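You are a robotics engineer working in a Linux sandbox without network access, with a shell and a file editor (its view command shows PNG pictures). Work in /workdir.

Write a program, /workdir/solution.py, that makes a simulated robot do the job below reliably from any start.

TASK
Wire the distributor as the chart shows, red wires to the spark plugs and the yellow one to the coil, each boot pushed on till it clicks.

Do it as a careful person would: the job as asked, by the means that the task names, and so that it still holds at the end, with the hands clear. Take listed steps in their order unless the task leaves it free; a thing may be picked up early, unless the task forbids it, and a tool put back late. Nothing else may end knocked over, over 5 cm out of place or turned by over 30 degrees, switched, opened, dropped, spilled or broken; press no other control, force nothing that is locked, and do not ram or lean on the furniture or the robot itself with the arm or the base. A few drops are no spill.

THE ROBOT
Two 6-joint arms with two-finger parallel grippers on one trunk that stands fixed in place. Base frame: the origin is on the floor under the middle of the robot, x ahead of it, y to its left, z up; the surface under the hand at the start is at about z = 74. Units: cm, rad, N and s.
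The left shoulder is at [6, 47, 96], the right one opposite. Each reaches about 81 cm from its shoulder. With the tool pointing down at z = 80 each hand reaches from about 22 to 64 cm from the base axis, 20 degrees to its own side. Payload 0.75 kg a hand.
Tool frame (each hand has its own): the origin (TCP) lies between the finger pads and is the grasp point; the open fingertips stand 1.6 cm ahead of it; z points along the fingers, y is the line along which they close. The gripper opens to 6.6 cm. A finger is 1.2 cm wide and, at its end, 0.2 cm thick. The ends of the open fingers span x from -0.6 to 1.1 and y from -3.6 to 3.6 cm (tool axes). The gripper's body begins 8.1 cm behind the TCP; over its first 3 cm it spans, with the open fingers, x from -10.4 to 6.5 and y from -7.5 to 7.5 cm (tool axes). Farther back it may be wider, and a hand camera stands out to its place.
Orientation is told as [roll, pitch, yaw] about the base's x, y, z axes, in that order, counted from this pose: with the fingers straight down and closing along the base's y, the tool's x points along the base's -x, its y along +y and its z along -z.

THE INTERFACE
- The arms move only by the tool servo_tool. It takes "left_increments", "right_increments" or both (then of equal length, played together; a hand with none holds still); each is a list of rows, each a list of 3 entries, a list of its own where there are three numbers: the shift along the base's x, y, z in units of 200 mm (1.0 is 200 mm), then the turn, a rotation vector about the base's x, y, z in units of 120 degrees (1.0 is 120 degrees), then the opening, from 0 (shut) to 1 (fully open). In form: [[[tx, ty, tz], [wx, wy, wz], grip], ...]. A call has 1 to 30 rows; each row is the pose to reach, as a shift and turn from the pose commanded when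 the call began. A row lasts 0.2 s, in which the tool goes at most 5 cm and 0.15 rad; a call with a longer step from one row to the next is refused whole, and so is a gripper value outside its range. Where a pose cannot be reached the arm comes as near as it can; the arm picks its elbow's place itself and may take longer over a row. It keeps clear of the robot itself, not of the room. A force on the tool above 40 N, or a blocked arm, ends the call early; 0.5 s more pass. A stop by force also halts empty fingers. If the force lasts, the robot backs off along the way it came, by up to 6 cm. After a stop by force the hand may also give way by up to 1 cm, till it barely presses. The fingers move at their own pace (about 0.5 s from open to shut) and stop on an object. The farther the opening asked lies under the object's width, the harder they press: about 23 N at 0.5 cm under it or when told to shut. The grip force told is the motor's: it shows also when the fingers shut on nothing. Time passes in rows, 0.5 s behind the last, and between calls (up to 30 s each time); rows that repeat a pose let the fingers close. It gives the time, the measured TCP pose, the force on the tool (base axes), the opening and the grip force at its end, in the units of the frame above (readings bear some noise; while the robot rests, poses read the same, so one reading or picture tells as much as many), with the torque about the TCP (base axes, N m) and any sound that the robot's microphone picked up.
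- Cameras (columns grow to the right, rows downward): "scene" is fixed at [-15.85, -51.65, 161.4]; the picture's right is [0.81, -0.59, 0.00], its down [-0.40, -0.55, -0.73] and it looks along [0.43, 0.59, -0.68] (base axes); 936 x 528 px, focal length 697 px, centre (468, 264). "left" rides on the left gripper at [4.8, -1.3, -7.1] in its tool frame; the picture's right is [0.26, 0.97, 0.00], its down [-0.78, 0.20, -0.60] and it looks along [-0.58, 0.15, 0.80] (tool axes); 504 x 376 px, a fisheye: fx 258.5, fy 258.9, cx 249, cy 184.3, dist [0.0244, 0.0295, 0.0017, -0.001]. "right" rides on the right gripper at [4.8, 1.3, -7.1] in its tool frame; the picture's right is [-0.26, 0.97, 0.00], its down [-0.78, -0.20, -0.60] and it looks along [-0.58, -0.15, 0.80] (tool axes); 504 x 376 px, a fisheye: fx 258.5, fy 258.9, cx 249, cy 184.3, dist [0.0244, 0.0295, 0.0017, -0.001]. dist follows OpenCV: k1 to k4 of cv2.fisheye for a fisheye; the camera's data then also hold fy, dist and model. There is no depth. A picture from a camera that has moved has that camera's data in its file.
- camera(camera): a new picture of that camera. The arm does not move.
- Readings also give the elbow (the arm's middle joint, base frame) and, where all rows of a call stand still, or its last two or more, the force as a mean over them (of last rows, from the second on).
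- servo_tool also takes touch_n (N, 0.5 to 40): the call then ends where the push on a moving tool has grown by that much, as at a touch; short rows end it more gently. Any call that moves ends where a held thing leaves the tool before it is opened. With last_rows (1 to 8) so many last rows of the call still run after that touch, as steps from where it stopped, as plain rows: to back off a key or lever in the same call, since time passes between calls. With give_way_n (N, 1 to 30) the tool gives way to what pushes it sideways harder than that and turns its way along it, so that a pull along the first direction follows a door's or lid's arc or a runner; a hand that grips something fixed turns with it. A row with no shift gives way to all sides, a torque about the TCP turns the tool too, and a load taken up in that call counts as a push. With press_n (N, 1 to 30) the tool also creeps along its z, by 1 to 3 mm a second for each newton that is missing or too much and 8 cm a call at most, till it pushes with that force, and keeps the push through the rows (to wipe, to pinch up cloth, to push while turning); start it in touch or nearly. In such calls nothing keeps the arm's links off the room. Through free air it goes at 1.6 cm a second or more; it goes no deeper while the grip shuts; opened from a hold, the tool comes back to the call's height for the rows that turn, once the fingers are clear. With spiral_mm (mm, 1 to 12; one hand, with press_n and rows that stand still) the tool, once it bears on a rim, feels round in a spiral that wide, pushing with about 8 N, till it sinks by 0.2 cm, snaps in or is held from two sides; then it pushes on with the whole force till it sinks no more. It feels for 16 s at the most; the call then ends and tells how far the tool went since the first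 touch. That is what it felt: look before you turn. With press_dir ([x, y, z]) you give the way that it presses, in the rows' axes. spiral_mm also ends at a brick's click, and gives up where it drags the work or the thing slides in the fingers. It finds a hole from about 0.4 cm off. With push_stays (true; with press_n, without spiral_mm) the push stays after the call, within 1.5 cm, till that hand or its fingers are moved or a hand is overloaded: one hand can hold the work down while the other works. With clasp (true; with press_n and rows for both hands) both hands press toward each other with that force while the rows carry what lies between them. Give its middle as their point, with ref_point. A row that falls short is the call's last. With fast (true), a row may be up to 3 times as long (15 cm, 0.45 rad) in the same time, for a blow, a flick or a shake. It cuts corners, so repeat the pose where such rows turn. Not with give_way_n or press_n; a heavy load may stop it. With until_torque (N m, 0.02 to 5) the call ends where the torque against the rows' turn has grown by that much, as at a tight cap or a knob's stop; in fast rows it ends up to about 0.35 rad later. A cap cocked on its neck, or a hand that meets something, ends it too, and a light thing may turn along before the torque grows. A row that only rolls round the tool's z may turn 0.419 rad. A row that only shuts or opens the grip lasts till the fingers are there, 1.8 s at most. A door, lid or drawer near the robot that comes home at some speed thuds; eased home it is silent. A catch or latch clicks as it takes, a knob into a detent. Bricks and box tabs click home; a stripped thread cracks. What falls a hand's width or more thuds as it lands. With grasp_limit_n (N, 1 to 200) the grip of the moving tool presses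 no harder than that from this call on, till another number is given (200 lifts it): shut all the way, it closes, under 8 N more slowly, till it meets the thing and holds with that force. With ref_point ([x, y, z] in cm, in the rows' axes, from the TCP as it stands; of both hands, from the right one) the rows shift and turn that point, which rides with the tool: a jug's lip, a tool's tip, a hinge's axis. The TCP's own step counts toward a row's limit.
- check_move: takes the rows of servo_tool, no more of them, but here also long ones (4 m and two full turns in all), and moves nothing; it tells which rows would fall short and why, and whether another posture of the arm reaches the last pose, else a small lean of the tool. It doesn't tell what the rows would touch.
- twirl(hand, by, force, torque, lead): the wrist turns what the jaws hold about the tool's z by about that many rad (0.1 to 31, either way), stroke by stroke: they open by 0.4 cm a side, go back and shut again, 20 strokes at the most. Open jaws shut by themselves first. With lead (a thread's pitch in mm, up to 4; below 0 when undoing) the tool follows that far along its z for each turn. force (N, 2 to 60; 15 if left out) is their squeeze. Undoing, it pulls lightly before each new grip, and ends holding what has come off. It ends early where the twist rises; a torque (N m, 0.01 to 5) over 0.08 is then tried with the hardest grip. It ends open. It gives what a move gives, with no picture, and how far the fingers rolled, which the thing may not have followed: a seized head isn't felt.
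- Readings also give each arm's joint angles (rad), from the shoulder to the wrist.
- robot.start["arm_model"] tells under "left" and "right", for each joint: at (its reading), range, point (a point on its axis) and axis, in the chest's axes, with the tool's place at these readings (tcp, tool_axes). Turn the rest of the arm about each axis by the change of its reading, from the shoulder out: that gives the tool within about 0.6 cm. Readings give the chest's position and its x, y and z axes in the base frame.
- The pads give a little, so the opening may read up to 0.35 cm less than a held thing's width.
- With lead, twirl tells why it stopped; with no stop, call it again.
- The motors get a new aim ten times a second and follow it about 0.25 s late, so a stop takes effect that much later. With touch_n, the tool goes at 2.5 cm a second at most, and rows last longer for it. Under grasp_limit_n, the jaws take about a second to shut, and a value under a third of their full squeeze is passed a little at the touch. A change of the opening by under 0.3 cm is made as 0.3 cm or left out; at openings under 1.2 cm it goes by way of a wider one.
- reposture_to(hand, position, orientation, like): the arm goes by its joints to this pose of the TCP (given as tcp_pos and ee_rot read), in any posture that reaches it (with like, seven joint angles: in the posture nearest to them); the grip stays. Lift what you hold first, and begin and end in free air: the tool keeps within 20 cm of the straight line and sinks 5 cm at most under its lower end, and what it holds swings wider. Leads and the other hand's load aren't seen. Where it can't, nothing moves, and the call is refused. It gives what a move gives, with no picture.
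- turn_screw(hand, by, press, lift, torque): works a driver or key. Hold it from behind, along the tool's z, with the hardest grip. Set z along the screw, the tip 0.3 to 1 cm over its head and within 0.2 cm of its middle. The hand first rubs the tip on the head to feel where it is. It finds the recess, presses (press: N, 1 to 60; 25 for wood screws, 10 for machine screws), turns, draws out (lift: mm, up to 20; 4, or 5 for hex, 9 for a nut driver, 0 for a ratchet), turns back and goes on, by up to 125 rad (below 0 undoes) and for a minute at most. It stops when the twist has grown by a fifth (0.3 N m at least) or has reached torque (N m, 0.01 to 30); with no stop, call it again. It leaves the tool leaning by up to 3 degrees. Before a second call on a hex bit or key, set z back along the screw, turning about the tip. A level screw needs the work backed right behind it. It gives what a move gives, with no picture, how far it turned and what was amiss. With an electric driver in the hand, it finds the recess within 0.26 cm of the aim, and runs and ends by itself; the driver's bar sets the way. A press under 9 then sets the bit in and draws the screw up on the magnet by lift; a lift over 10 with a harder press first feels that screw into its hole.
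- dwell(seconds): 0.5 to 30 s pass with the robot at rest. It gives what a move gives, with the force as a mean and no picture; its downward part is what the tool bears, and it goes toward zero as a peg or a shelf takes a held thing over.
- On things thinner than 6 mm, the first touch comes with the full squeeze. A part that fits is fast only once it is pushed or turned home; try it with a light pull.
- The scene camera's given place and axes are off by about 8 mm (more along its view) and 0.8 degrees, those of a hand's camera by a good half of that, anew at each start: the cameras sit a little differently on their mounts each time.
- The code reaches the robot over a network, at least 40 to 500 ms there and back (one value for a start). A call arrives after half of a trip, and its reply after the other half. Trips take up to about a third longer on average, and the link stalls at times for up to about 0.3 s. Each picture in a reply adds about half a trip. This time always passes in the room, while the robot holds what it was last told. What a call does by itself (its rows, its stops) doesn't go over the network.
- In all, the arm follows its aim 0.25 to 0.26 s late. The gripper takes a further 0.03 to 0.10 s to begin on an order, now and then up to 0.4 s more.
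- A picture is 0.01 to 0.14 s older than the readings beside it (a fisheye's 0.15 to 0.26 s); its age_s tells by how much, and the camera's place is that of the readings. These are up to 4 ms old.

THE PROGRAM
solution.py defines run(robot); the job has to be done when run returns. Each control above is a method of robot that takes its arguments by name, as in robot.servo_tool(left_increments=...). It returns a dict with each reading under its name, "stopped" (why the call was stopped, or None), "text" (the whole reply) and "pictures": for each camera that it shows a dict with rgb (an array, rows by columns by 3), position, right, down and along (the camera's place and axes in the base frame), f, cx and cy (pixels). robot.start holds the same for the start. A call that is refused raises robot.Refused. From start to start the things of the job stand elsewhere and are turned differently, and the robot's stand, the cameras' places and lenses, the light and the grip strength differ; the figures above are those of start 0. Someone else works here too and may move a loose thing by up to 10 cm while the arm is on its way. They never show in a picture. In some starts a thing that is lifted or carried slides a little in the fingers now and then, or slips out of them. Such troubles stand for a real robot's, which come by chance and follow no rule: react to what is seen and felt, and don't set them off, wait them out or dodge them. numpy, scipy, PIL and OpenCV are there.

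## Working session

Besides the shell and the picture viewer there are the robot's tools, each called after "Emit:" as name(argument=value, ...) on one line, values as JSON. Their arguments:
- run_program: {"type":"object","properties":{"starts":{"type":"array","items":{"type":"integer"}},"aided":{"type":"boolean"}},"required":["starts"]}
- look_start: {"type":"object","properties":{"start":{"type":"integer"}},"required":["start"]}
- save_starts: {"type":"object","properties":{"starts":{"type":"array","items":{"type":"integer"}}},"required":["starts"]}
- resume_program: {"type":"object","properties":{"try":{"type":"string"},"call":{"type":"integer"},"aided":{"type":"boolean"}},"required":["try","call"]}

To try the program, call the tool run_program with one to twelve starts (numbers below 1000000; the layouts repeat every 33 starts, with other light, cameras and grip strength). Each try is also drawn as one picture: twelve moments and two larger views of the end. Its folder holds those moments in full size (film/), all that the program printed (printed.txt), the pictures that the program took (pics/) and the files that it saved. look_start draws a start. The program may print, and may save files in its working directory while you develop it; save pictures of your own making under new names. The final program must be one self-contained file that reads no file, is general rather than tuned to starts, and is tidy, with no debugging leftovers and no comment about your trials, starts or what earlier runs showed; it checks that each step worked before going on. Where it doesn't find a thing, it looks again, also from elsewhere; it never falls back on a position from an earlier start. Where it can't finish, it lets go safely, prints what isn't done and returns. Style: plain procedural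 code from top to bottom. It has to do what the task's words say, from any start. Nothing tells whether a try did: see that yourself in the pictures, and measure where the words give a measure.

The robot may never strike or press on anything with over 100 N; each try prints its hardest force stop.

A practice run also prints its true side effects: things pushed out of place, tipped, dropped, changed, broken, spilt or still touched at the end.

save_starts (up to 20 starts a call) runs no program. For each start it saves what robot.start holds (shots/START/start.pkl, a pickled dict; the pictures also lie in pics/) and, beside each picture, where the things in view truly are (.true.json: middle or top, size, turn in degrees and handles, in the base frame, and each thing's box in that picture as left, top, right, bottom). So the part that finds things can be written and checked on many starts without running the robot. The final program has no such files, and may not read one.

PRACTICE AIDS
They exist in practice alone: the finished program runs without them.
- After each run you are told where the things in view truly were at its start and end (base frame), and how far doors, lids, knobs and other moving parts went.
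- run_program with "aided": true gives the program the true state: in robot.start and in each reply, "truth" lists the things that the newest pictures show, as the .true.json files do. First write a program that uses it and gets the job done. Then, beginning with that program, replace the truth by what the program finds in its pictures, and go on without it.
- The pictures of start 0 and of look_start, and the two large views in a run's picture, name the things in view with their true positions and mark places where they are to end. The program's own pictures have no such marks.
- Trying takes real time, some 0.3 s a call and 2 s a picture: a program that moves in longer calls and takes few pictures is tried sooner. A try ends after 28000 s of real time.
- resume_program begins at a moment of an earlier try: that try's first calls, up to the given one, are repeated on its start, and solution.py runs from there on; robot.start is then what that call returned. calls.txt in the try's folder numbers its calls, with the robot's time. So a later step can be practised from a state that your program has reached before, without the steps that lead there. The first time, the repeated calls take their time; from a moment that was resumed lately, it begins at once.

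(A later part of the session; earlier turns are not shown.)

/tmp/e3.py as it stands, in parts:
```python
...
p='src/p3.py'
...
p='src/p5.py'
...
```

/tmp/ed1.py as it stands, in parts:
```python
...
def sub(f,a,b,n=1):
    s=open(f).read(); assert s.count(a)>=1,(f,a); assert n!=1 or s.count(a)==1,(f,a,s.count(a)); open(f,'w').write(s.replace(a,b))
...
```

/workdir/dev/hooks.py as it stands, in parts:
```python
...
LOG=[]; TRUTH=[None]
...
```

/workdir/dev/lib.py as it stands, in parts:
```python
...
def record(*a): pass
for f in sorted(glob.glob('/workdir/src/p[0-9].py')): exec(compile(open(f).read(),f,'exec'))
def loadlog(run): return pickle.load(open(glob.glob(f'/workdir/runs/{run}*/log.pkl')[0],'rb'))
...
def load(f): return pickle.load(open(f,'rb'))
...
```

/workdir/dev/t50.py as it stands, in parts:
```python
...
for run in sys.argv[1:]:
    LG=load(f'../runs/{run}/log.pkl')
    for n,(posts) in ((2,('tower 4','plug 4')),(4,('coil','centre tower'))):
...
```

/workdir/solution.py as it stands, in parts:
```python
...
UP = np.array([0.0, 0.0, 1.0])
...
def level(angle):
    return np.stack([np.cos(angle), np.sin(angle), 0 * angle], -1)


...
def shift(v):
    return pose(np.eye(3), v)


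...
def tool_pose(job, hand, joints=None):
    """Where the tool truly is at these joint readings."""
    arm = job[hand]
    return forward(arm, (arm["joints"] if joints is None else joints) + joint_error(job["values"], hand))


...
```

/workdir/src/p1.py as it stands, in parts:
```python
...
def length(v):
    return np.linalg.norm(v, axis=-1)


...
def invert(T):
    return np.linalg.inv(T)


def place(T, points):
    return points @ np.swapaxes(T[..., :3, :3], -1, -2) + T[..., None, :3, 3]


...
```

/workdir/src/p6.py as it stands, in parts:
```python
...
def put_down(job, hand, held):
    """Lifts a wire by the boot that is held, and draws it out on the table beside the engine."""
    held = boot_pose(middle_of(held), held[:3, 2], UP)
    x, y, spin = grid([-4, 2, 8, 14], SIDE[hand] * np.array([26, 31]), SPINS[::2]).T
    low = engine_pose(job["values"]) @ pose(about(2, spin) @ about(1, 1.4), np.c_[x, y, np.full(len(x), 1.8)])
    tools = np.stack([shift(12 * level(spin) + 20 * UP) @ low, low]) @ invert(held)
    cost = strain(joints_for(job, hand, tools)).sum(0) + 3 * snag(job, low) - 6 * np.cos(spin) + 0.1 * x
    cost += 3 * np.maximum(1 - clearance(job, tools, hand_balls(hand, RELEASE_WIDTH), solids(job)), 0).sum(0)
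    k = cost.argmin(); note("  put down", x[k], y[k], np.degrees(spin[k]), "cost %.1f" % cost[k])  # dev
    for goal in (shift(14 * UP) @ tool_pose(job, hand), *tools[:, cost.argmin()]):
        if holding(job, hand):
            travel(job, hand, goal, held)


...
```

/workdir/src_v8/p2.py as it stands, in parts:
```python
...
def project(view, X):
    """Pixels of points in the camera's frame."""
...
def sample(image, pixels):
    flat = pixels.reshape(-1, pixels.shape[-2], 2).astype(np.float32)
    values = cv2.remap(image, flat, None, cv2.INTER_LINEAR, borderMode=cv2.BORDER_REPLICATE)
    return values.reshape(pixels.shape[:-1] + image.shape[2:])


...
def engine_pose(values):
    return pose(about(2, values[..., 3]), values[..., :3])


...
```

```bash
cd /workdir && cat src/p2.py
```

```text
def cast(shape, eye, rays):
    """Distance and material of what each ray meets first."""
    w = eye - shape["start"]
    wz, dz, dw = (w * shape["axis"]).sum(1), rays @ shape["axis"].T, rays @ w.T
    slope = (shape["r1"] - shape["r0"]) / shape["long"]
    radius, w2 = shape["r0"] + slope * wz, (w * w).sum(1)
    a, b, c = 1 - dz * dz * (1 + slope * slope), dw - dz * (wz + slope * radius), w2 - wz * wz - radius * radius
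    with np.errstate(all="ignore"):
        t = (-b - np.sqrt(b * b - a * c)) / a
        z = wz + t * dz
        hits = np.where((z >= 0) & (z <= shape["long"]) & (t > 0), t, np.inf)
        for z, r in ((0, shape["r0"]), (shape["long"], shape["r1"])):
            t = (z - wz) / dz
            hits = np.where((t > 0) & (t < hits) & (w2 + 2 * t * dw + t * t - z * z < r * r), t, hits)
        t0, t1 = (shape["low"] - eye) / rays[:, None], (shape["high"] - eye) / rays[:, None]
        enter, leave = np.minimum(t0, t1).max(2), np.maximum(t0, t1).min(2)
        hits = np.c_[hits, np.where((enter < leave) & (enter > 0), enter, np.inf)]
        far, material = hits.min(1), shape["material"][hits.argmin(1)]
        t = -eye[2] / rays[:, 2]
        ground = eye + rays * t[:, None]
    table = (shape is ENGINE) & (t > 0) & (np.abs(ground[:, 0] - 9) < 18) & (np.abs(ground[:, 1]) < 30)
    return np.where(np.isinf(far) & table, t, far), np.where(np.isinf(far), table, material)


def outline(shape, eye, spacing):
    """Points and tangents on all edges and contours, an angle of `spacing` apart."""
    points, tangents = [], []

    def spread(size, where):
        n = int(np.clip(round(size / length(where - eye) / spacing), 1, 60))
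        return (np.arange(n)[:, None] + 0.5) / n

    def line(p, q):
        t = spread(length(q - p), (p + q) / 2)
        points.append(p + t * (q - p))
        tangents.append(unit(q - p) + 0 * t)

    for start, axis, long, r0, r1 in zip(*(shape[k] for k in ("start", "axis", "long", "r0", "r1"))):
        along = (eye - start) @ axis
        out = eye - start - along * axis
        e1 = unit(out)
        e2 = np.cross(axis, e1)
        c = np.clip((r0 + (r1 - r0) / long * along) / length(out), -1, 1)
        for sign in (-1, 1):
            normal = c * e1 + sign * np.sqrt(1 - c * c) * e2
            line(start + r0 * normal, start + long * axis + r1 * normal)
        for z, r in ((0, r0), (long, r1)):
            t = 2 * np.pi * spread(2 * np.pi * r, start)
            points.append(start + z * axis + r * (np.cos(t) * e1 + np.sin(t) * e2))
            tangents.append(np.cos(t) * e2 - np.sin(t) * e1)
    for low, high in zip(shape["low"], shape["high"]):
        for k, along in enumerate(np.eye(3)):
            for corner in ((0, 0, 0), (0, 0, 1), (0, 1, 0), (0, 1, 1)):
                p = np.where(np.roll(corner, k), high, low)
                line(p, p + along * (high - low))
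    return np.vstack(points), np.vstack(tangents)


# ------------------------------------------------------------------ pictures

COLOUR_BLEED = 0.2  # pixels by which a boot seems wider than it is


def project(view, X):
    """Pixels of points in the camera's frame."""
    r = length(X[..., :2]) + 1e-9
    if view.get("model") == "fisheye":
        angle = np.arctan2(r, X[..., 2])
        scale = angle * np.polyval([*view["dist"][::-1], 1], np.minimum(angle, 1.5) ** 2) / r
    else:
        scale = 1 / np.maximum(X[..., 2], 1e-3)
    return X[..., :2] * scale[..., None] * [view["f"], view.get("fy", view["f"])] + [view["cx"], view["cy"]]


def sight(view, pixels):
    """Unit rays through pixels, in the camera's frame."""
    xy = (pixels - np.array([view["cx"], view["cy"]])) / [view["f"], view.get("fy", view["f"])]
    r = length(xy)
    angle = np.arctan(r)
    if view.get("model") == "fisheye":
        angles = np.linspace(0, 1.4, 600)
        angle = np.interp(r, angles * np.polyval([*view["dist"][::-1], 1], angles ** 2), angles)
    return np.concatenate([unit(xy) * np.sin(angle)[..., None], np.cos(angle)[..., None]], -1)


def inside(view, pixels, margin=0):
    """Whether pixels lie in the picture and not behind the fingers."""
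    within = ((pixels >= margin) & (pixels <= np.array(view["rgb"].shape[1::-1]) - 1 - margin)).all(-1)
    return within & (sample(view["fingers"], pixels) == 0)


def sample(image, pixels):
    flat = pixels.reshape(-1, pixels.shape[-2], 2).astype(np.float32)
    values = cv2.remap(image, flat, None, cv2.INTER_LINEAR, borderMode=cv2.BORDER_REPLICATE)
    return values.reshape(pixels.shape[:-1] + image.shape[2:])


def greys(smooth):
    """Pixels of the commonest pale colour, which is that of the table, the metal and the room."""
    some = smooth[::3, ::3].reshape(-1, 3)
    pale = np.r_[some[(some.max(1) < 1.9 * some.min(1)) & (some.min(1) > 60) & (some.max(1) < 245)], [[140] * 3]]
    tint, near = np.log(pale / pale.mean(1, keepdims=True)), slice(None)
    for reach in (0.25, 0.15, 0.15):
        apart = length(tint - np.median(tint[near], 0))
        near = apart <= max(reach, apart.min())
    return pale[near].astype(np.float32)


def develop(picture):
    """Adds a white-balanced copy and the images that tell the materials apart."""
    view = dict(picture)
    smooth = cv2.GaussianBlur(view["rgb"].astype(np.float32), (0, 0), 0.6)
    grey = greys(smooth)
    red, green, blue = cv2.split(smooth / np.median(grey / grey.mean(1, keepdims=True), 0) + 8)
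    look = np.log(cv2.merge([(red + green + blue) / 3 / float(np.median(grey) + 8), red / green, blue / green]))
    view.update(smooth=smooth, look=look, fingers=np.zeros(red.shape, np.uint8))
    view["red"] = np.log(red / np.maximum(green, blue)) + np.minimum(look[..., 2] + 0.25, 0)
    washed_out = np.clip(smooth[..., 1] / 30 - 4.6, 1.7, 3.2)
    view["yellow"] = np.minimum(washed_out * (-look[..., 2] - 1.5 * np.abs(look[..., 1] - 0.03)), 1.3)
    view["reported"] = pose(Rotation.from_matrix(np.transpose([view[k] for k in ("right", "down", "along")]))
                            .as_matrix(), view["position"])
    return view


def visible_edges(shape, view, T):
    """The points where materials meet, for a shape at pose T in the camera's frame."""
    eye = invert(T)[:3, 3]
    points, tangents = outline(shape, eye, (4 if shape is ENGINE else 1.5) / view["f"])
    X = place(T, points)
    pixels = project(view, X)
    along = project(view, place(T, points + 0.01 * tangents)) - pixels
    normals = unit(along[:, ::-1] * [1, -1])
    keep = np.flatnonzero((unit(X)[:, 2] > 0.3) & inside(view, pixels, 4)
                          & (length(along) * length(X) > 0.002 * view["f"]))

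    def beside(step):
        return cast(shape, eye, sight(view, pixels[keep] + step * normals[keep]) @ T[:3, :3])

    (far_a, a), (far_b, b) = beside(-0.15), beside(0.15)
    seen = (a != b) & (np.minimum(far_a, far_b) > length(X[keep]) - 0.3)
    keep, a, b = keep[seen], a[seen], b[seen]
    wide = (beside(-1.6)[1] == a) & (beside(1.6)[1] == b)
    keep, a, b = keep[wide], a[wide], b[wide]
    flip = np.where(a < b, -1, 1)[:, None]
    return points[keep], normals[keep] * flip, np.maximum(a, b), np.minimum(a, b)


def match_edges(view, edges, T, reach, colour):
    """The real edge along each normal, within `reach` pixels, and how sure it is."""
    points, normals, a, b = edges
    pixels = project(view, place(T, points))
    steps = np.arange(-reach - 2.5, reach + 2.6, 0.5)
    lines = pixels[:, None] + steps[:, None] * normals[:, None]
    if colour:
        hue = sample(view[colour], lines)
        inner, outer = np.maximum(hue[:, :-10], hue[:, 2:-8]), hue[:, 8:-2]
        fit = np.clip((inner - 0.4) / 0.3, 0, 1) * np.clip((inner - outer - 0.08) / 0.3, 0, 1)
    else:
        look = sample(view["look"], lines)
        inner, outer = look[:, 2:-8], look[:, 8:-2]

        def like(values, material):
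            return np.exp(-0.12 * (((values - LOOK[material, None, :3]) / LOOK[material, None, 3:]) ** 2).sum(-1))

        right, swapped = like(inner, a) * like(outer, b), like(inner, b) * like(outer, a)
        fit = right * right / (right + swapped + 1e-9) * np.clip(length((outer - inner) * [2, 3, 3]), 0, 1)
    values = sample(view["smooth"], lines)
    slope = length(values[:, 6:-4] - values[:, 4:-6])
    fit *= np.clip(slope / 10, 0, 1)
    fit[:, 1:-1] *= (slope[:, 1:-1] >= slope[:, :-2]) & (slope[:, 1:-1] > slope[:, 2:])
    steps = steps[5:-5]
    i, j = np.arange(len(points)), 1 + (fit * np.exp(-0.5 * (steps / reach) ** 2))[:, 1:-1].argmax(1)
    before, peak, after = slope[i, j - 1], slope[i, j], slope[i, j + 1]
    offset = steps[j] + 0.5 * np.clip(0.5 * (before - after) / np.minimum(before - 2 * peak + after, -1e-6), -0.5, 0.5)
    offset -= COLOUR_BLEED if colour else 0
    return pixels + offset[:, None] * normals, np.where(fit[i, j] > 0.12, fit[i, j], 0)


def edge_slopes(view, points, normals, T):
    """Pixels of the points, and how each moves along its normal when the shape is nudged."""
    pixels = project(view, place(T, points))
    moved = project(view, place(T, points[None] + 1e-3 * np.eye(3)[:, None]))
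    gradient = ((moved - pixels) * normals).sum(-1).T / 1e-3
    return pixels, np.c_[np.cross(points, gradient), gradient]


def align(shape, views, poses, prior, reaches, colour=None, start=np.zeros(6)):
    """Fits a shape to the edges in some views, given its pose in each camera's frame.

    Returns the nudge to it, that nudge's covariance, and for each view how many
    of its edge points were met and how many were looked for.
    """
    weight, change = np.linalg.inv(prior), np.array(start, float)
    edges, traced = None, None
    for reach in reaches:
        if traced is None or length((change - traced) * [10, 10, 10, 1, 1, 1]) > 0.25:
            edges, traced = [visible_edges(shape, v, T @ nudge(change)) for v, T in zip(views, poses)], change
        seen = [k for k, e in enumerate(edges) if len(e[0]) > 5]
        found = {k: match_edges(views[k], edges[k], poses[k] @ nudge(change), reach, colour) for k in seen}
        met = np.zeros(len(views), int)
        for scale in reach * np.array([0.6, 0.6, 0.3, 0.3, 0.3]):
            H, pull = weight.copy(), -weight @ change
            for k, (goals, sure) in found.items():
                points, normals = edges[k][:2]
                pixels, J = edge_slopes(views[k], place(nudge(change), points), normals, poses[k])
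                miss = ((goals - pixels) * normals).sum(1)
                w = sure / (1 + (miss / scale) ** 2) ** 2 / (3 * max(scale, 0.5) ** 2)
                H, pull = H + (J.T * w) @ J, pull + (J.T * w) @ miss
                met[k] = np.sum((sure > 0) & (np.abs(miss) < 1))
            change = nudge_of(nudge(np.linalg.solve(H, pull)) @ nudge(change))
    return change, np.linalg.inv(H), met, np.array([len(e[0]) for e in edges])


# --------------------------------------------------------------- calibration

# The unknowns: the engine's x, y, z and turn; for each arm its fixed and its wandering
# joint errors and the seat of its camera; the seat of the scene camera.
AT = {"engine": slice(0, 4), "scene": slice(40, 46),
      "left": slice(4, 10), "left drift": slice(10, 16), "left camera": slice(16, 22),
      "right": slice(22, 28), "right drift": slice(28, 34), "right camera": slice(34, 40)}
DRIFT = np.array([0.0015, 0.003, 0.003, 0.004, 0.004, 0.004])
ARM_DOUBT = np.r_[0.02, 0.02, 0.02, 0.035, 0.035, 0.035, DRIFT, 0.009, 0.009, 0.009, 0.35, 0.35, 0.55]
DOUBT = np.r_[2, 2, 0.1, 0.04, ARM_DOUBT, ARM_DOUBT, 0.016, 0.016, 0.016, 0.7, 0.7, 1.2]
SHOWY = [MATERIALS.index(name) for name in ("metal", "wood", "black", "blue", "maroon")]


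def engine_pose(values):
    return pose(about(2, values[..., 3]), values[..., :3])


def post_pose(job, post):
    return engine_pose(job["values"]) @ shift(POSTS[post])


def joint_error(values, hand):
    return values[..., AT[hand]] + values[..., AT[hand + " drift"]]


def camera_mount(job, hand, values):
    return job[hand]["mount"] @ nudge(values[..., AT[hand + " camera"]])


def camera_pose(job, view, values):
    name = view["camera"]
    if name == "scene":
        return view["reported"] @ nudge(values[..., AT[name]])
    return forward(job[name], view["joints"] + joint_error(values, name)) @ camera_mount(job, name, values)


def colour_agreement(view, usual, poses, blur):
    """How well the engine's colours suit the picture at poses near the usual one."""
    eye = invert(usual)[:3, 3]
    rays = unit(np.random.default_rng(0).uniform([-9, -21, 0], [24, 21, 13], (2500, 3)) - eye)
    far, material = cast(ENGINE, eye, rays)
    material[np.isin(material, [MATERIALS.index(name) for name in ("table", "white", "steel")])] = SHOWY[0]
    chosen = np.concatenate([np.flatnonzero(material == m)[:n] for m, n in zip(SHOWY, (60, 60, 20, 90, 60))])
    points = (eye + rays[chosen] * far[chosen, None]).astype(np.float32)
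    like = {m: np.exp(-0.5 * (((view["look"] - LOOK[m, :3]) / LOOK[m, 3:]) ** 2).sum(-1)) for m in SHOWY}
    total = sum(like.values()) + 1e-3
    score = 0
    for m in set(material[chosen]):
        pixels = project(view, place(poses, points[material[chosen] == m]))
        values = sample(cv2.GaussianBlur(like[m] / total, (0, 0), blur), pixels)
        score = score + np.where(inside(view, pixels), values, 0.1).sum(-1)
    return score / max(len(chosen), 1) + np.zeros(len(poses))


def grid(*axes):
    return np.stack(np.meshgrid(*axes, indexing="ij"), -1).reshape(-1, len(axes))


def search_engine(job, view):
    """Finds the engine anywhere in front of the robot by its colours."""
    best, world = np.array([38, 6, TABLE, 0]), invert(camera_pose(job, view, job["values"]))
    for reach, step, blur in (((18, 24, 0.3), (2, 2, 0.15), 4), ((2.4, 2.4, 0.12), (0.6, 0.6, 0.03), 1.5)):
        x, y, turn = (np.arange(-r, r + 1e-6, s) for r, s in zip(reach, step))
        trials = best + grid(x, y, [0], turn)
        best = trials[colour_agreement(view, world @ engine_pose(best), world @ engine_pose(trials), blur).argmax()]
    job["values"][AT["engine"]] = best


def calibrate(job, view):
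    """Tracks the engine in a view and corrects the unknowns by it (a Kalman step)."""
    trials = job["values"] + np.vstack([0 * DOUBT, 1e-4 * np.eye(len(DOUBT))])
    poses = invert(camera_pose(job, view, trials)) @ engine_pose(trials)
    T, J = poses[0], nudge_of(invert(poses[0]) @ poses[1:]).T / 1e-4
    jitter = nudge_of(invert(T) @ nudge(1e-4 * np.eye(6)) @ T).T / 1e-4 * [0.001, 0.001, 0.001, 0.03, 0.03, 0.03]
    prior = J @ job["doubt"] @ J.T + jitter @ jitter.T
    points, normals = visible_edges(ENGINE, view, T)[:2]
    if len(points) < 150:
        return False
    slopes = edge_slopes(view, points, normals, T)[1]
    blur = np.percentile(np.sqrt(((slopes @ prior) * slopes).sum(1)), 80)
    start = np.zeros(6)
    if blur > 5:
        spin = np.linspace(-2.6, 2.6, 15) * blur / view["f"]
        turned = nudge(grid(spin, spin, [0], [0], [0], [0])) @ T
        start = nudge_of(invert(T) @ turned[colour_agreement(view, T, turned, 2).argmax()])
    reaches = [r for r in (10, 8, 5) if r < 3 * blur + 2] + [3, 2]
    change, left, met, sought = align(ENGINE, [view], [T], prior, reaches, start=start)
    weight = np.linalg.inv(prior)
    note("track", view["camera"], "blur %.1f" % blur, met, sought, "chi2 %.1f" % (change @ weight @ change))  # dev
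    if met[0] < max(70, (0.4 if blur > 5 else 0.2) * sought[0]) or change @ weight @ change > 100:
        return False
    gain = job["doubt"] @ J.T @ weight
    job["values"] = job["values"] + gain @ change
    job["doubt"] = job["doubt"] - gain @ (prior - left) @ gain.T
    return True


def let_drift(job, hand, travel):
    """The wandering part of the joint errors is forgotten as the joints travel."""
    keep = np.ones(len(DOUBT))
    keep[AT[hand + " drift"]] = np.exp(-travel / 0.6 - 0.02)
    job["values"] = job["values"] * keep
    job["doubt"] = job["doubt"] * np.outer(keep, keep) + np.diag((1 - keep ** 2) * DOUBT ** 2)


def view_of(job, camera, picture):
    view = develop(picture)
    view["camera"] = camera
    if camera in HANDS:
        arm = job[camera]
        let_drift(job, camera, length(arm["joints"] - arm["seen at"]))
        view["joints"] = arm["seen at"] = arm["joints"]
        to_camera = invert(camera_mount(job, camera, job["values"]))
        for side in (-1, 1):
            corners = [(0.2 + x * half, side * (arm["width"] / 2 + y * thick), z)
                       for z, half, thick in FINGER for x in (-1, 1) for y in (0, 1)]
            pixels = project(view, place(to_camera, np.array(corners)))
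            cv2.fillConvexPoly(view["fingers"], cv2.convexHull(pixels.astype(np.int32)), 1)
    return view


def new_job(robot):
    start = robot.start
    job = {"robot": robot, "values": 0 * DOUBT, "doubt": np.diag(DOUBT ** 2), "seated": {}, "pops": 0}
    for hand in HANDS:
        arm = {"shoulder": np.add(start["chest position"], start["arm_model"][hand]["point"][1]),
               "joints": SENSE[hand] * np.array(start[hand + "_joint angles"])[JOINTS],
               "grip": 1.0, "width": start[hand + "_width"]}
        arm["seen at"], arm["aim"] = arm["joints"], arm["joints"] - slack(arm, arm["joints"]).mean(0)
        arm["mount"] = invert(forward(arm, arm["joints"])) @ develop(start["pictures"][hand])["reported"]
        job[hand] = arm
    return job
```

```bash
cd /workdir && python - <<'E'
exec(open('/tmp/ed1.py').read())
sub('src/p6.py','shift(12 * level(spin) + 20 * UP) @ low','shift(12 * level(spin) + 24 * UP) @ low')
sub('src/p6.py','(shift(14 * UP) @ tool_pose(job, hand), *tools','(shift(17 * UP) @ tool_pose(job, hand), *tools')
E
python build.py dev && grep -c x_drop solution.py; tail -n 45 solution.py; ls shots | wc -l; ls shots | sort -n | tr '\n' ' '; ls shots/5 shots/5/pics
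```

```text
0
                calibrate_arm(job, hand)
            wire_up(job)
            for hand in HANDS:
                park(job, hand)
        else:
            print("The engine was not found.")
    except robot.Refused as refusal:
        print("A move was refused:", refusal)
        for hand in HANDS:
            set_grip(job, hand, FULL_WIDTH)
    for post in POSTS:
        if post not in job["seated"]:
            print("Not done: no boot on the", post)

import pickle,time
np.set_printoptions(precision=2,suppress=True,linewidth=190)
LOG=[]; TRUTH=[None]
NOTES=open('notes.txt','w',buffering=1)
def note(*a): print(*a,file=NOTES)
def record(job,view):
    LOG.append({k:x for k,x in view.items() if k not in('smooth','look','red','yellow','rgb','fingers')}|{'png':cv2.imencode('.png',view['rgb'])[1],'truth':TRUTH[0],'values':job['values'].copy(),'doubt':job['doubt'].astype(np.float32),'seated':dict(job['seated']),'width':{h:job[h]['width'] for h in HANDS},'call':CALLS[0],'aim':{h:job[h]['aim'] for h in HANDS},'mount':{h:job[h]['mount'] for h in HANDS},'shoulder':{h:job[h]['shoulder'] for h in HANDS}})
CALLS=[0]
class Spy:
    def __init__(s,rb): s.rb=rb; s.start=rb.start; s.Refused=rb.Refused; TRUTH[0]=rb.start.get('truth')
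    def __getattr__(s,n):
        def f(**k):
            r=getattr(s.rb,n)(**k); CALLS[0]+=1
            if 'truth' in r: TRUTH[0]=r['truth']
            if r.get('stopped') or 'heard' in r.get('text','') or 'reach' in r.get('text',''): note('   TEXT',CALLS[0],' | '.join(l for l in r['text'].splitlines() if not l.startswith(('left_','right_','chest','t:'))))
            return r
        return f
def wrapped(fn):
    def run(robot):
        t=time.process_time()
        try: fn(Spy(robot))
        finally:
            pickle.dump(LOG,open('log.pkl','wb')); note('cpu',time.process_time()-t,'calls',CALLS[0])
    return run
if 'run' in globals(): run=wrapped(run)
def true_near(p):
    T=TRUTH[0]
    if not T: return ''
    B=[t for t in (T['things'] if isinstance(T,dict) else T) if 'boot' in t['name'] and 'booster' not in t['name']]
    if not B: return ''
    t=min(B,key=lambda t:length(np.array(t['centre'])-p)); return 'TRUE %s y%d t%d'%(t['centre'],t['yaw'],t['tilt'])
40
0 1 2 3 4 5 6 7 8 9 10 11 12 13 14 15 16 17 18 19 20 21 22 23 24 25 26 27 28 29 30 31 32 33 34 35 36 37 38 39 shots/5:
pics
start.pkl

shots/5/pics:
000_left.json
000_left.png
000_left.true.json
000_right.json
000_right.png
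000_right.true.json
000_scene.json
000_scene.png
000_scene.true.json
```

```bash
cd /workdir && python - <<'E'
import json,cv2,numpy as np
tiles=[]
for s in range(36):
    t=json.load(open(f'shots/{s}/pics/000_scene.true.json'))
    T=t['things'] if isinstance(t,dict) else t
    if s==0: print([x['name'] for x in T]); print([x for x in T if 'chart' in x['name']])
    c=[x for x in T if 'chart' in x['name']]
    im=cv2.imread(f'shots/{s}/pics/000_scene.png')
    if not c: tiles.append(np.zeros((200,240,3),np.uint8)); continue
    box=[v for k,v in c[0].items() if 'box' in k][0]
    l,tp,r,b=[int(v) for v in box]
    crop=im[max(tp-3,0):b+3,max(l-3,0):r+3]
    crop=cv2.resize(crop,(240,200),interpolation=cv2.INTER_CUBIC)
    cv2.putText(crop,str(s),(2,16),0,0.5,(0,0,255),1)
    tiles.append(crop)
cv2.imwrite('tmp_g.png',np.vstack([np.hstack(tiles[i:i+6]) for i in range(0,36,6)]))
E
```

```text
['red plug wire', 'red boot', 'red boot', 'red plug wire', 'red boot', 'red boot', 'red plug wire', 'red boot', 'red boot', 'red plug wire', 'red boot', 'red boot', 'yellow coil wire', 'yellow boot', 'yellow boot', 'wiring chart']
[{'name': 'wiring chart', 'centre': [71.9, 42.2, 87.3], 'size': [42.0, 19.3, 26.5], 'yaw': -88.0, 'tilt': 0, 'foot_top_z': [74.0, 100.5], 'box': [446, 11, 651, 231]}]
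```

View /workdir/tmp_g.png

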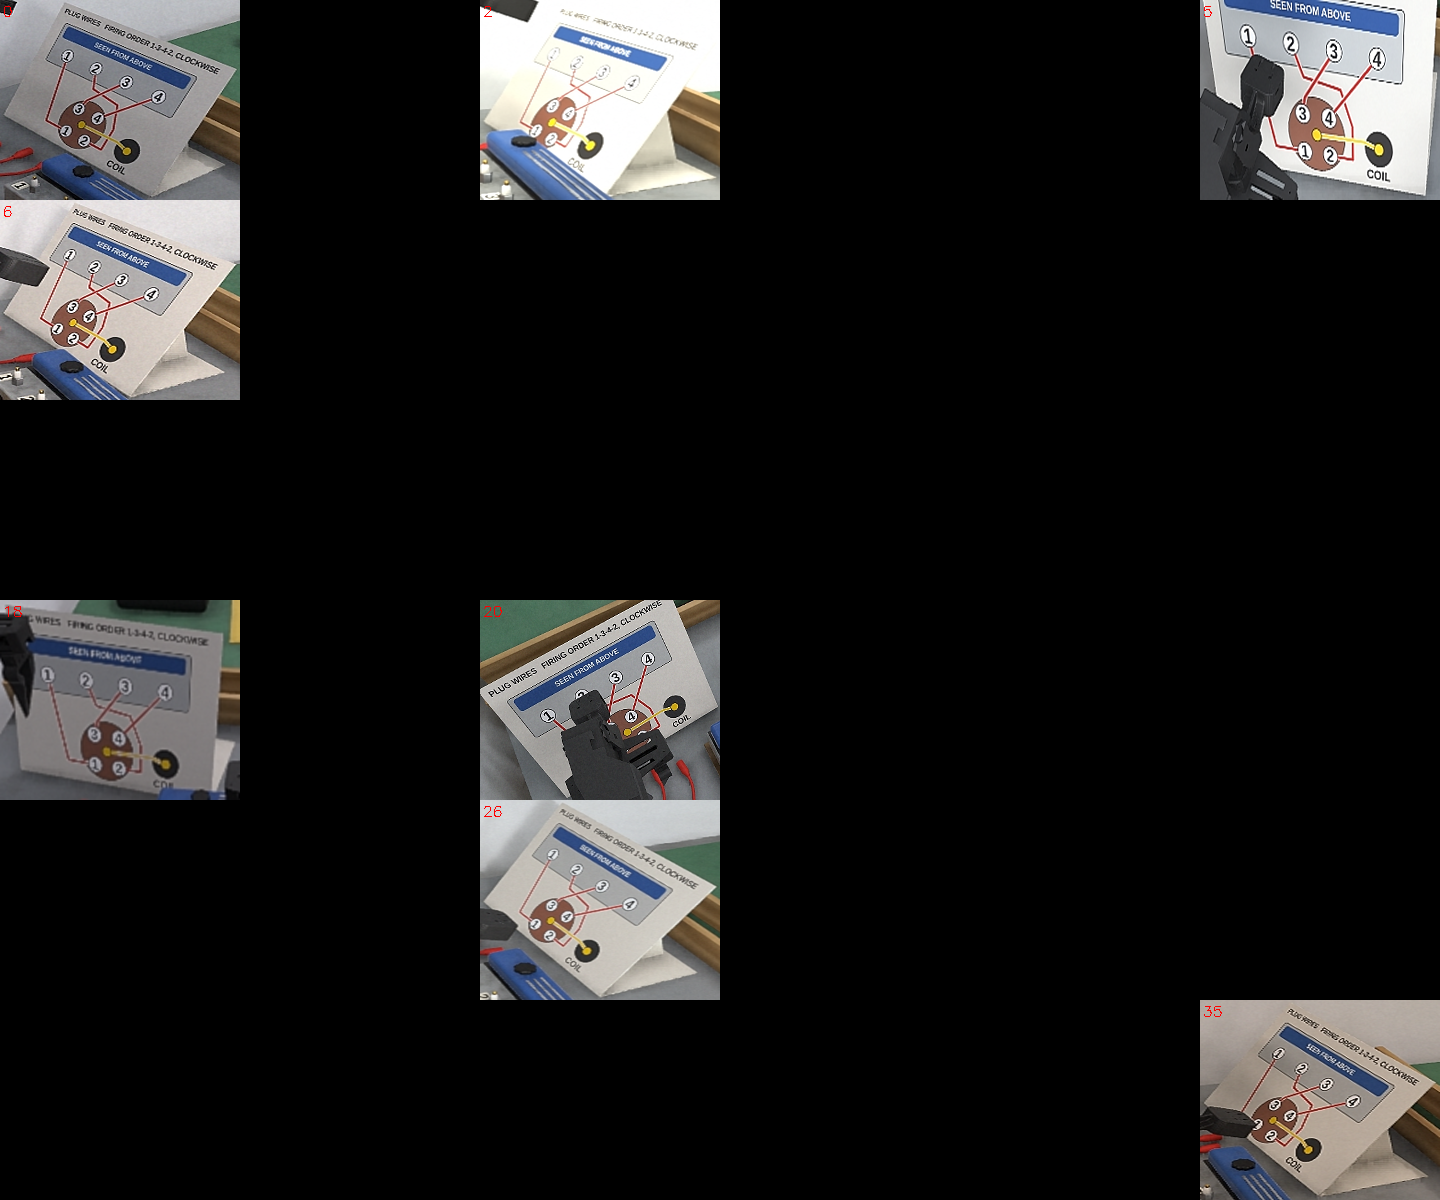

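```bash
cd /workdir && ls runs | tail -n 60 | tr '\n' ' '; cat > dev/chartcheck.py <<'E'
import glob,pickle,re,cv2,numpy as np,sys
sys.path.insert(0,'/workdir')
src=''.join(open(f).read() for f in sorted(glob.glob('/workdir/src/p[0-9].py')))
exec(src)
done={}
dirs=sorted(glob.glob('/workdir/runs/*start*'),reverse=True)
for d in dirs:
    s=int(re.search(r'start(\d+)',d).group(1)); L=s%33
    if L in done: continue
    try: LOG=pickle.load(open(d+'/log.pkl','rb'))
    except Exception as e: continue
    if len(LOG)<12: continue
    bestE=bestC=None
    for v in LOG[:12]:
        if v['camera']=='scene' or 'pose' not in v: continue
        im=cv2.imdecode(v['png'],1)
        E=engine_pose(v['values']); eye=(invert(E)@v['pose'])[:3,3]
        sc=eye[2]/length(eye-[4,0,9])**1.5
        if bestE is None or sc>bestE[0]: bestE=(sc,v,im,E)
    _,v,im,E=bestE
    xs,ys=np.linspace(14,-7,210),np.linspace(17,-17,340)
    P=np.stack(np.broadcast_arrays(xs[:,None],ys[None],np.where(xs>6.5,7.85,10.05)[:,None]),-1)
    top=sample(im,project(v,place(invert(v['pose'])@E,P)))
    cv2.putText(top,str(L),(2,200),0,0.6,(0,255,0),2)
    done[L]=top
print(sorted(done))
t=[done.get(i,np.zeros((210,340,3),np.uint8)) for i in range(35)]
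cv2.imwrite('/workdir/tmp_g.png',np.vstack([np.hstack(t[i:i+5]) for i in range(0,35,5)]))
E
python dev/chartcheck.py
```

```text
025_start43 025_start51 026_start100 026_start101 026_start104 026_start108 026_start114 026_start116 026_start122 026_start128 026_start130 026_start131 026_start27 026_start99 027_start131 028_start131 029_start100 029_start104 029_start108 029_start114 029_start122 029_start131 029_start140 029_start145 029_start150 029_start155 029_start160 029_start27 030_start165 030_start167 030_start168 030_start169 030_start171 030_start172 030_start175 030_start176 030_start177 030_start179 030_start181 030_start182 031_start182 031_start184 031_start185 031_start186 031_start187 031_start189 031_start190 031_start191 031_start194 031_start195 031_start196 031_start197 032_start200 032_start201 032_start202 032_start203 032_start204 032_start205 032_start206 032_start207 [0, 1, 2, 3, 4, 5, 6, 7, 8, 9, 10, 11, 12, 13, 14, 15, 16, 17, 18, 19, 20, 21, 22, 23, 24, 25, 26, 27, 28, 29, 30, 31, 32]
```

View /workdir/tmp_g.png

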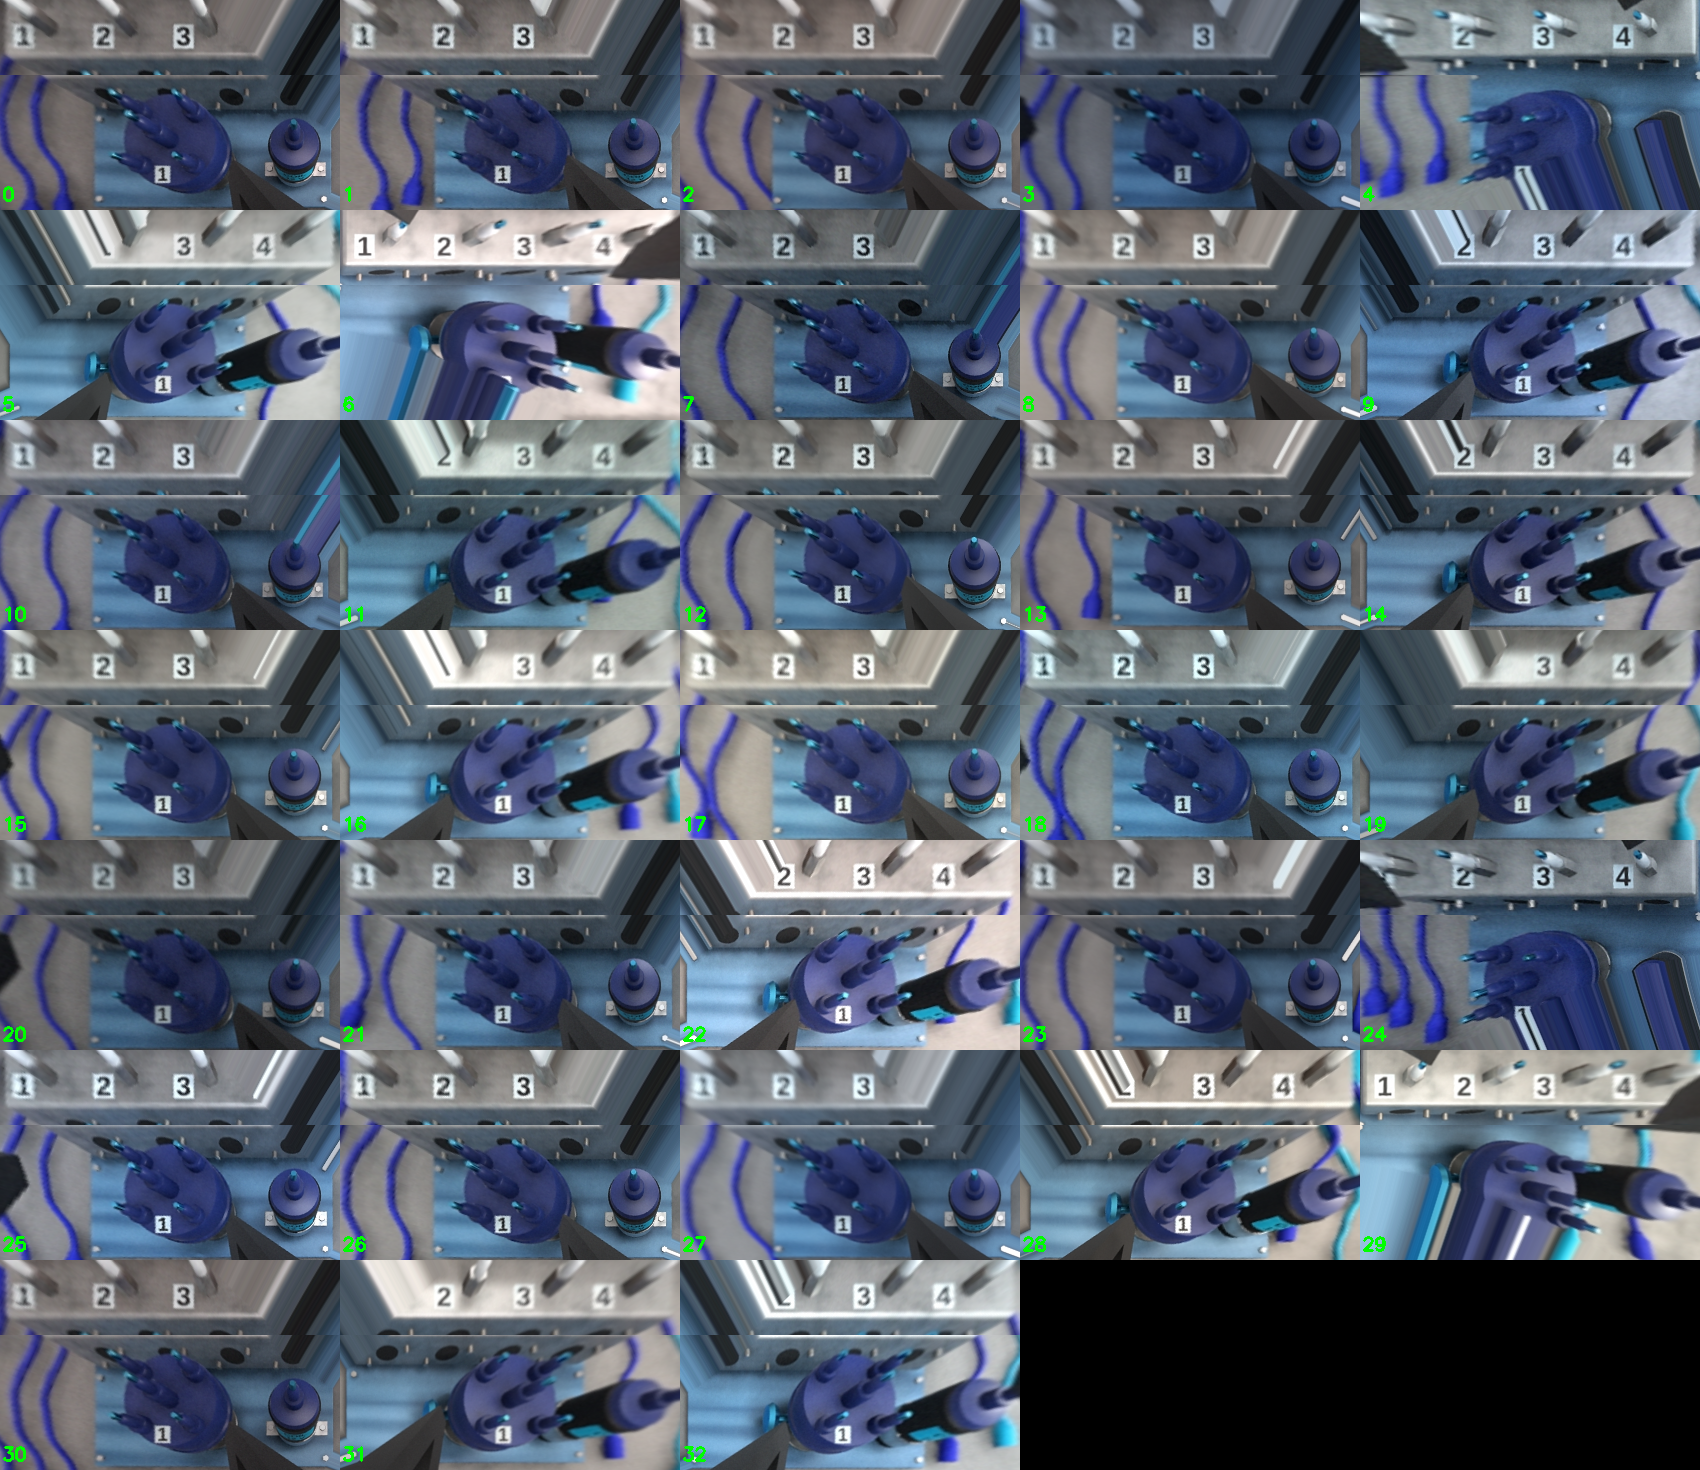

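```bash
cd /workdir && cat > dev/chartcheck2.py <<'E'
import glob,pickle,re,cv2,numpy as np,sys
src=''.join(open(f).read() for f in sorted(glob.glob('/workdir/src/p[0-9].py')))
exec(src)
best={}
dirs=sorted(glob.glob('/workdir/runs/*start*'),reverse=True)[:80]
for d in dirs:
    s=int(re.search(r'start(\d+)',d).group(1)); L=s%33
    try: LOG=pickle.load(open(d+'/log.pkl','rb'))
    except Exception as e: continue
    for v in LOG:
        if 'pose' not in v: continue
        E=engine_pose(v['values'])
        y,z=np.meshgrid(np.linspace(49,13,240),np.linspace(26,0,170))
        P=np.stack([29+0.36*z,y,z],-1)
        X=place(invert(v['pose'])@E,P[::20,::20]); px=project(v,X)
        W,H=(936,528) if v['camera']=='scene' else (504,376)
        ok=((px>0)&(px<[W,H])).all(-1)&(X[...,2]>0)
        if v['camera']!='scene': ok&=(px[...,1]<230)|(np.abs(px[...,0]-250)<60)
        size=length(px[0,0]-px[0,-1])*length(px[0,0]-px[-1,0])
        sc=ok.mean()**4*min(size,60000)
        if L not in best or sc>best[L][0]:
            best[L]=(sc,v,P,E)
t=[]
for L in range(35):
    if L not in best: t.append(np.zeros((170,240,3),np.uint8)); continue
    sc,v,P,E=best[L]; im=cv2.imdecode(v['png'],1)[...,::-1].copy()
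    top=sample(im,project(v,place(invert(v['pose'])@E,P))); cv2.putText(top,str(L),(2,165),0,0.5,(0,160,0),2); t.append(top)
cv2.imwrite('/workdir/tmp_g.png',np.vstack([np.hstack(t[i:i+7]) for i in range(0,35,7)]))
E
python dev/chartcheck2.py
```

```text
(no output)
```

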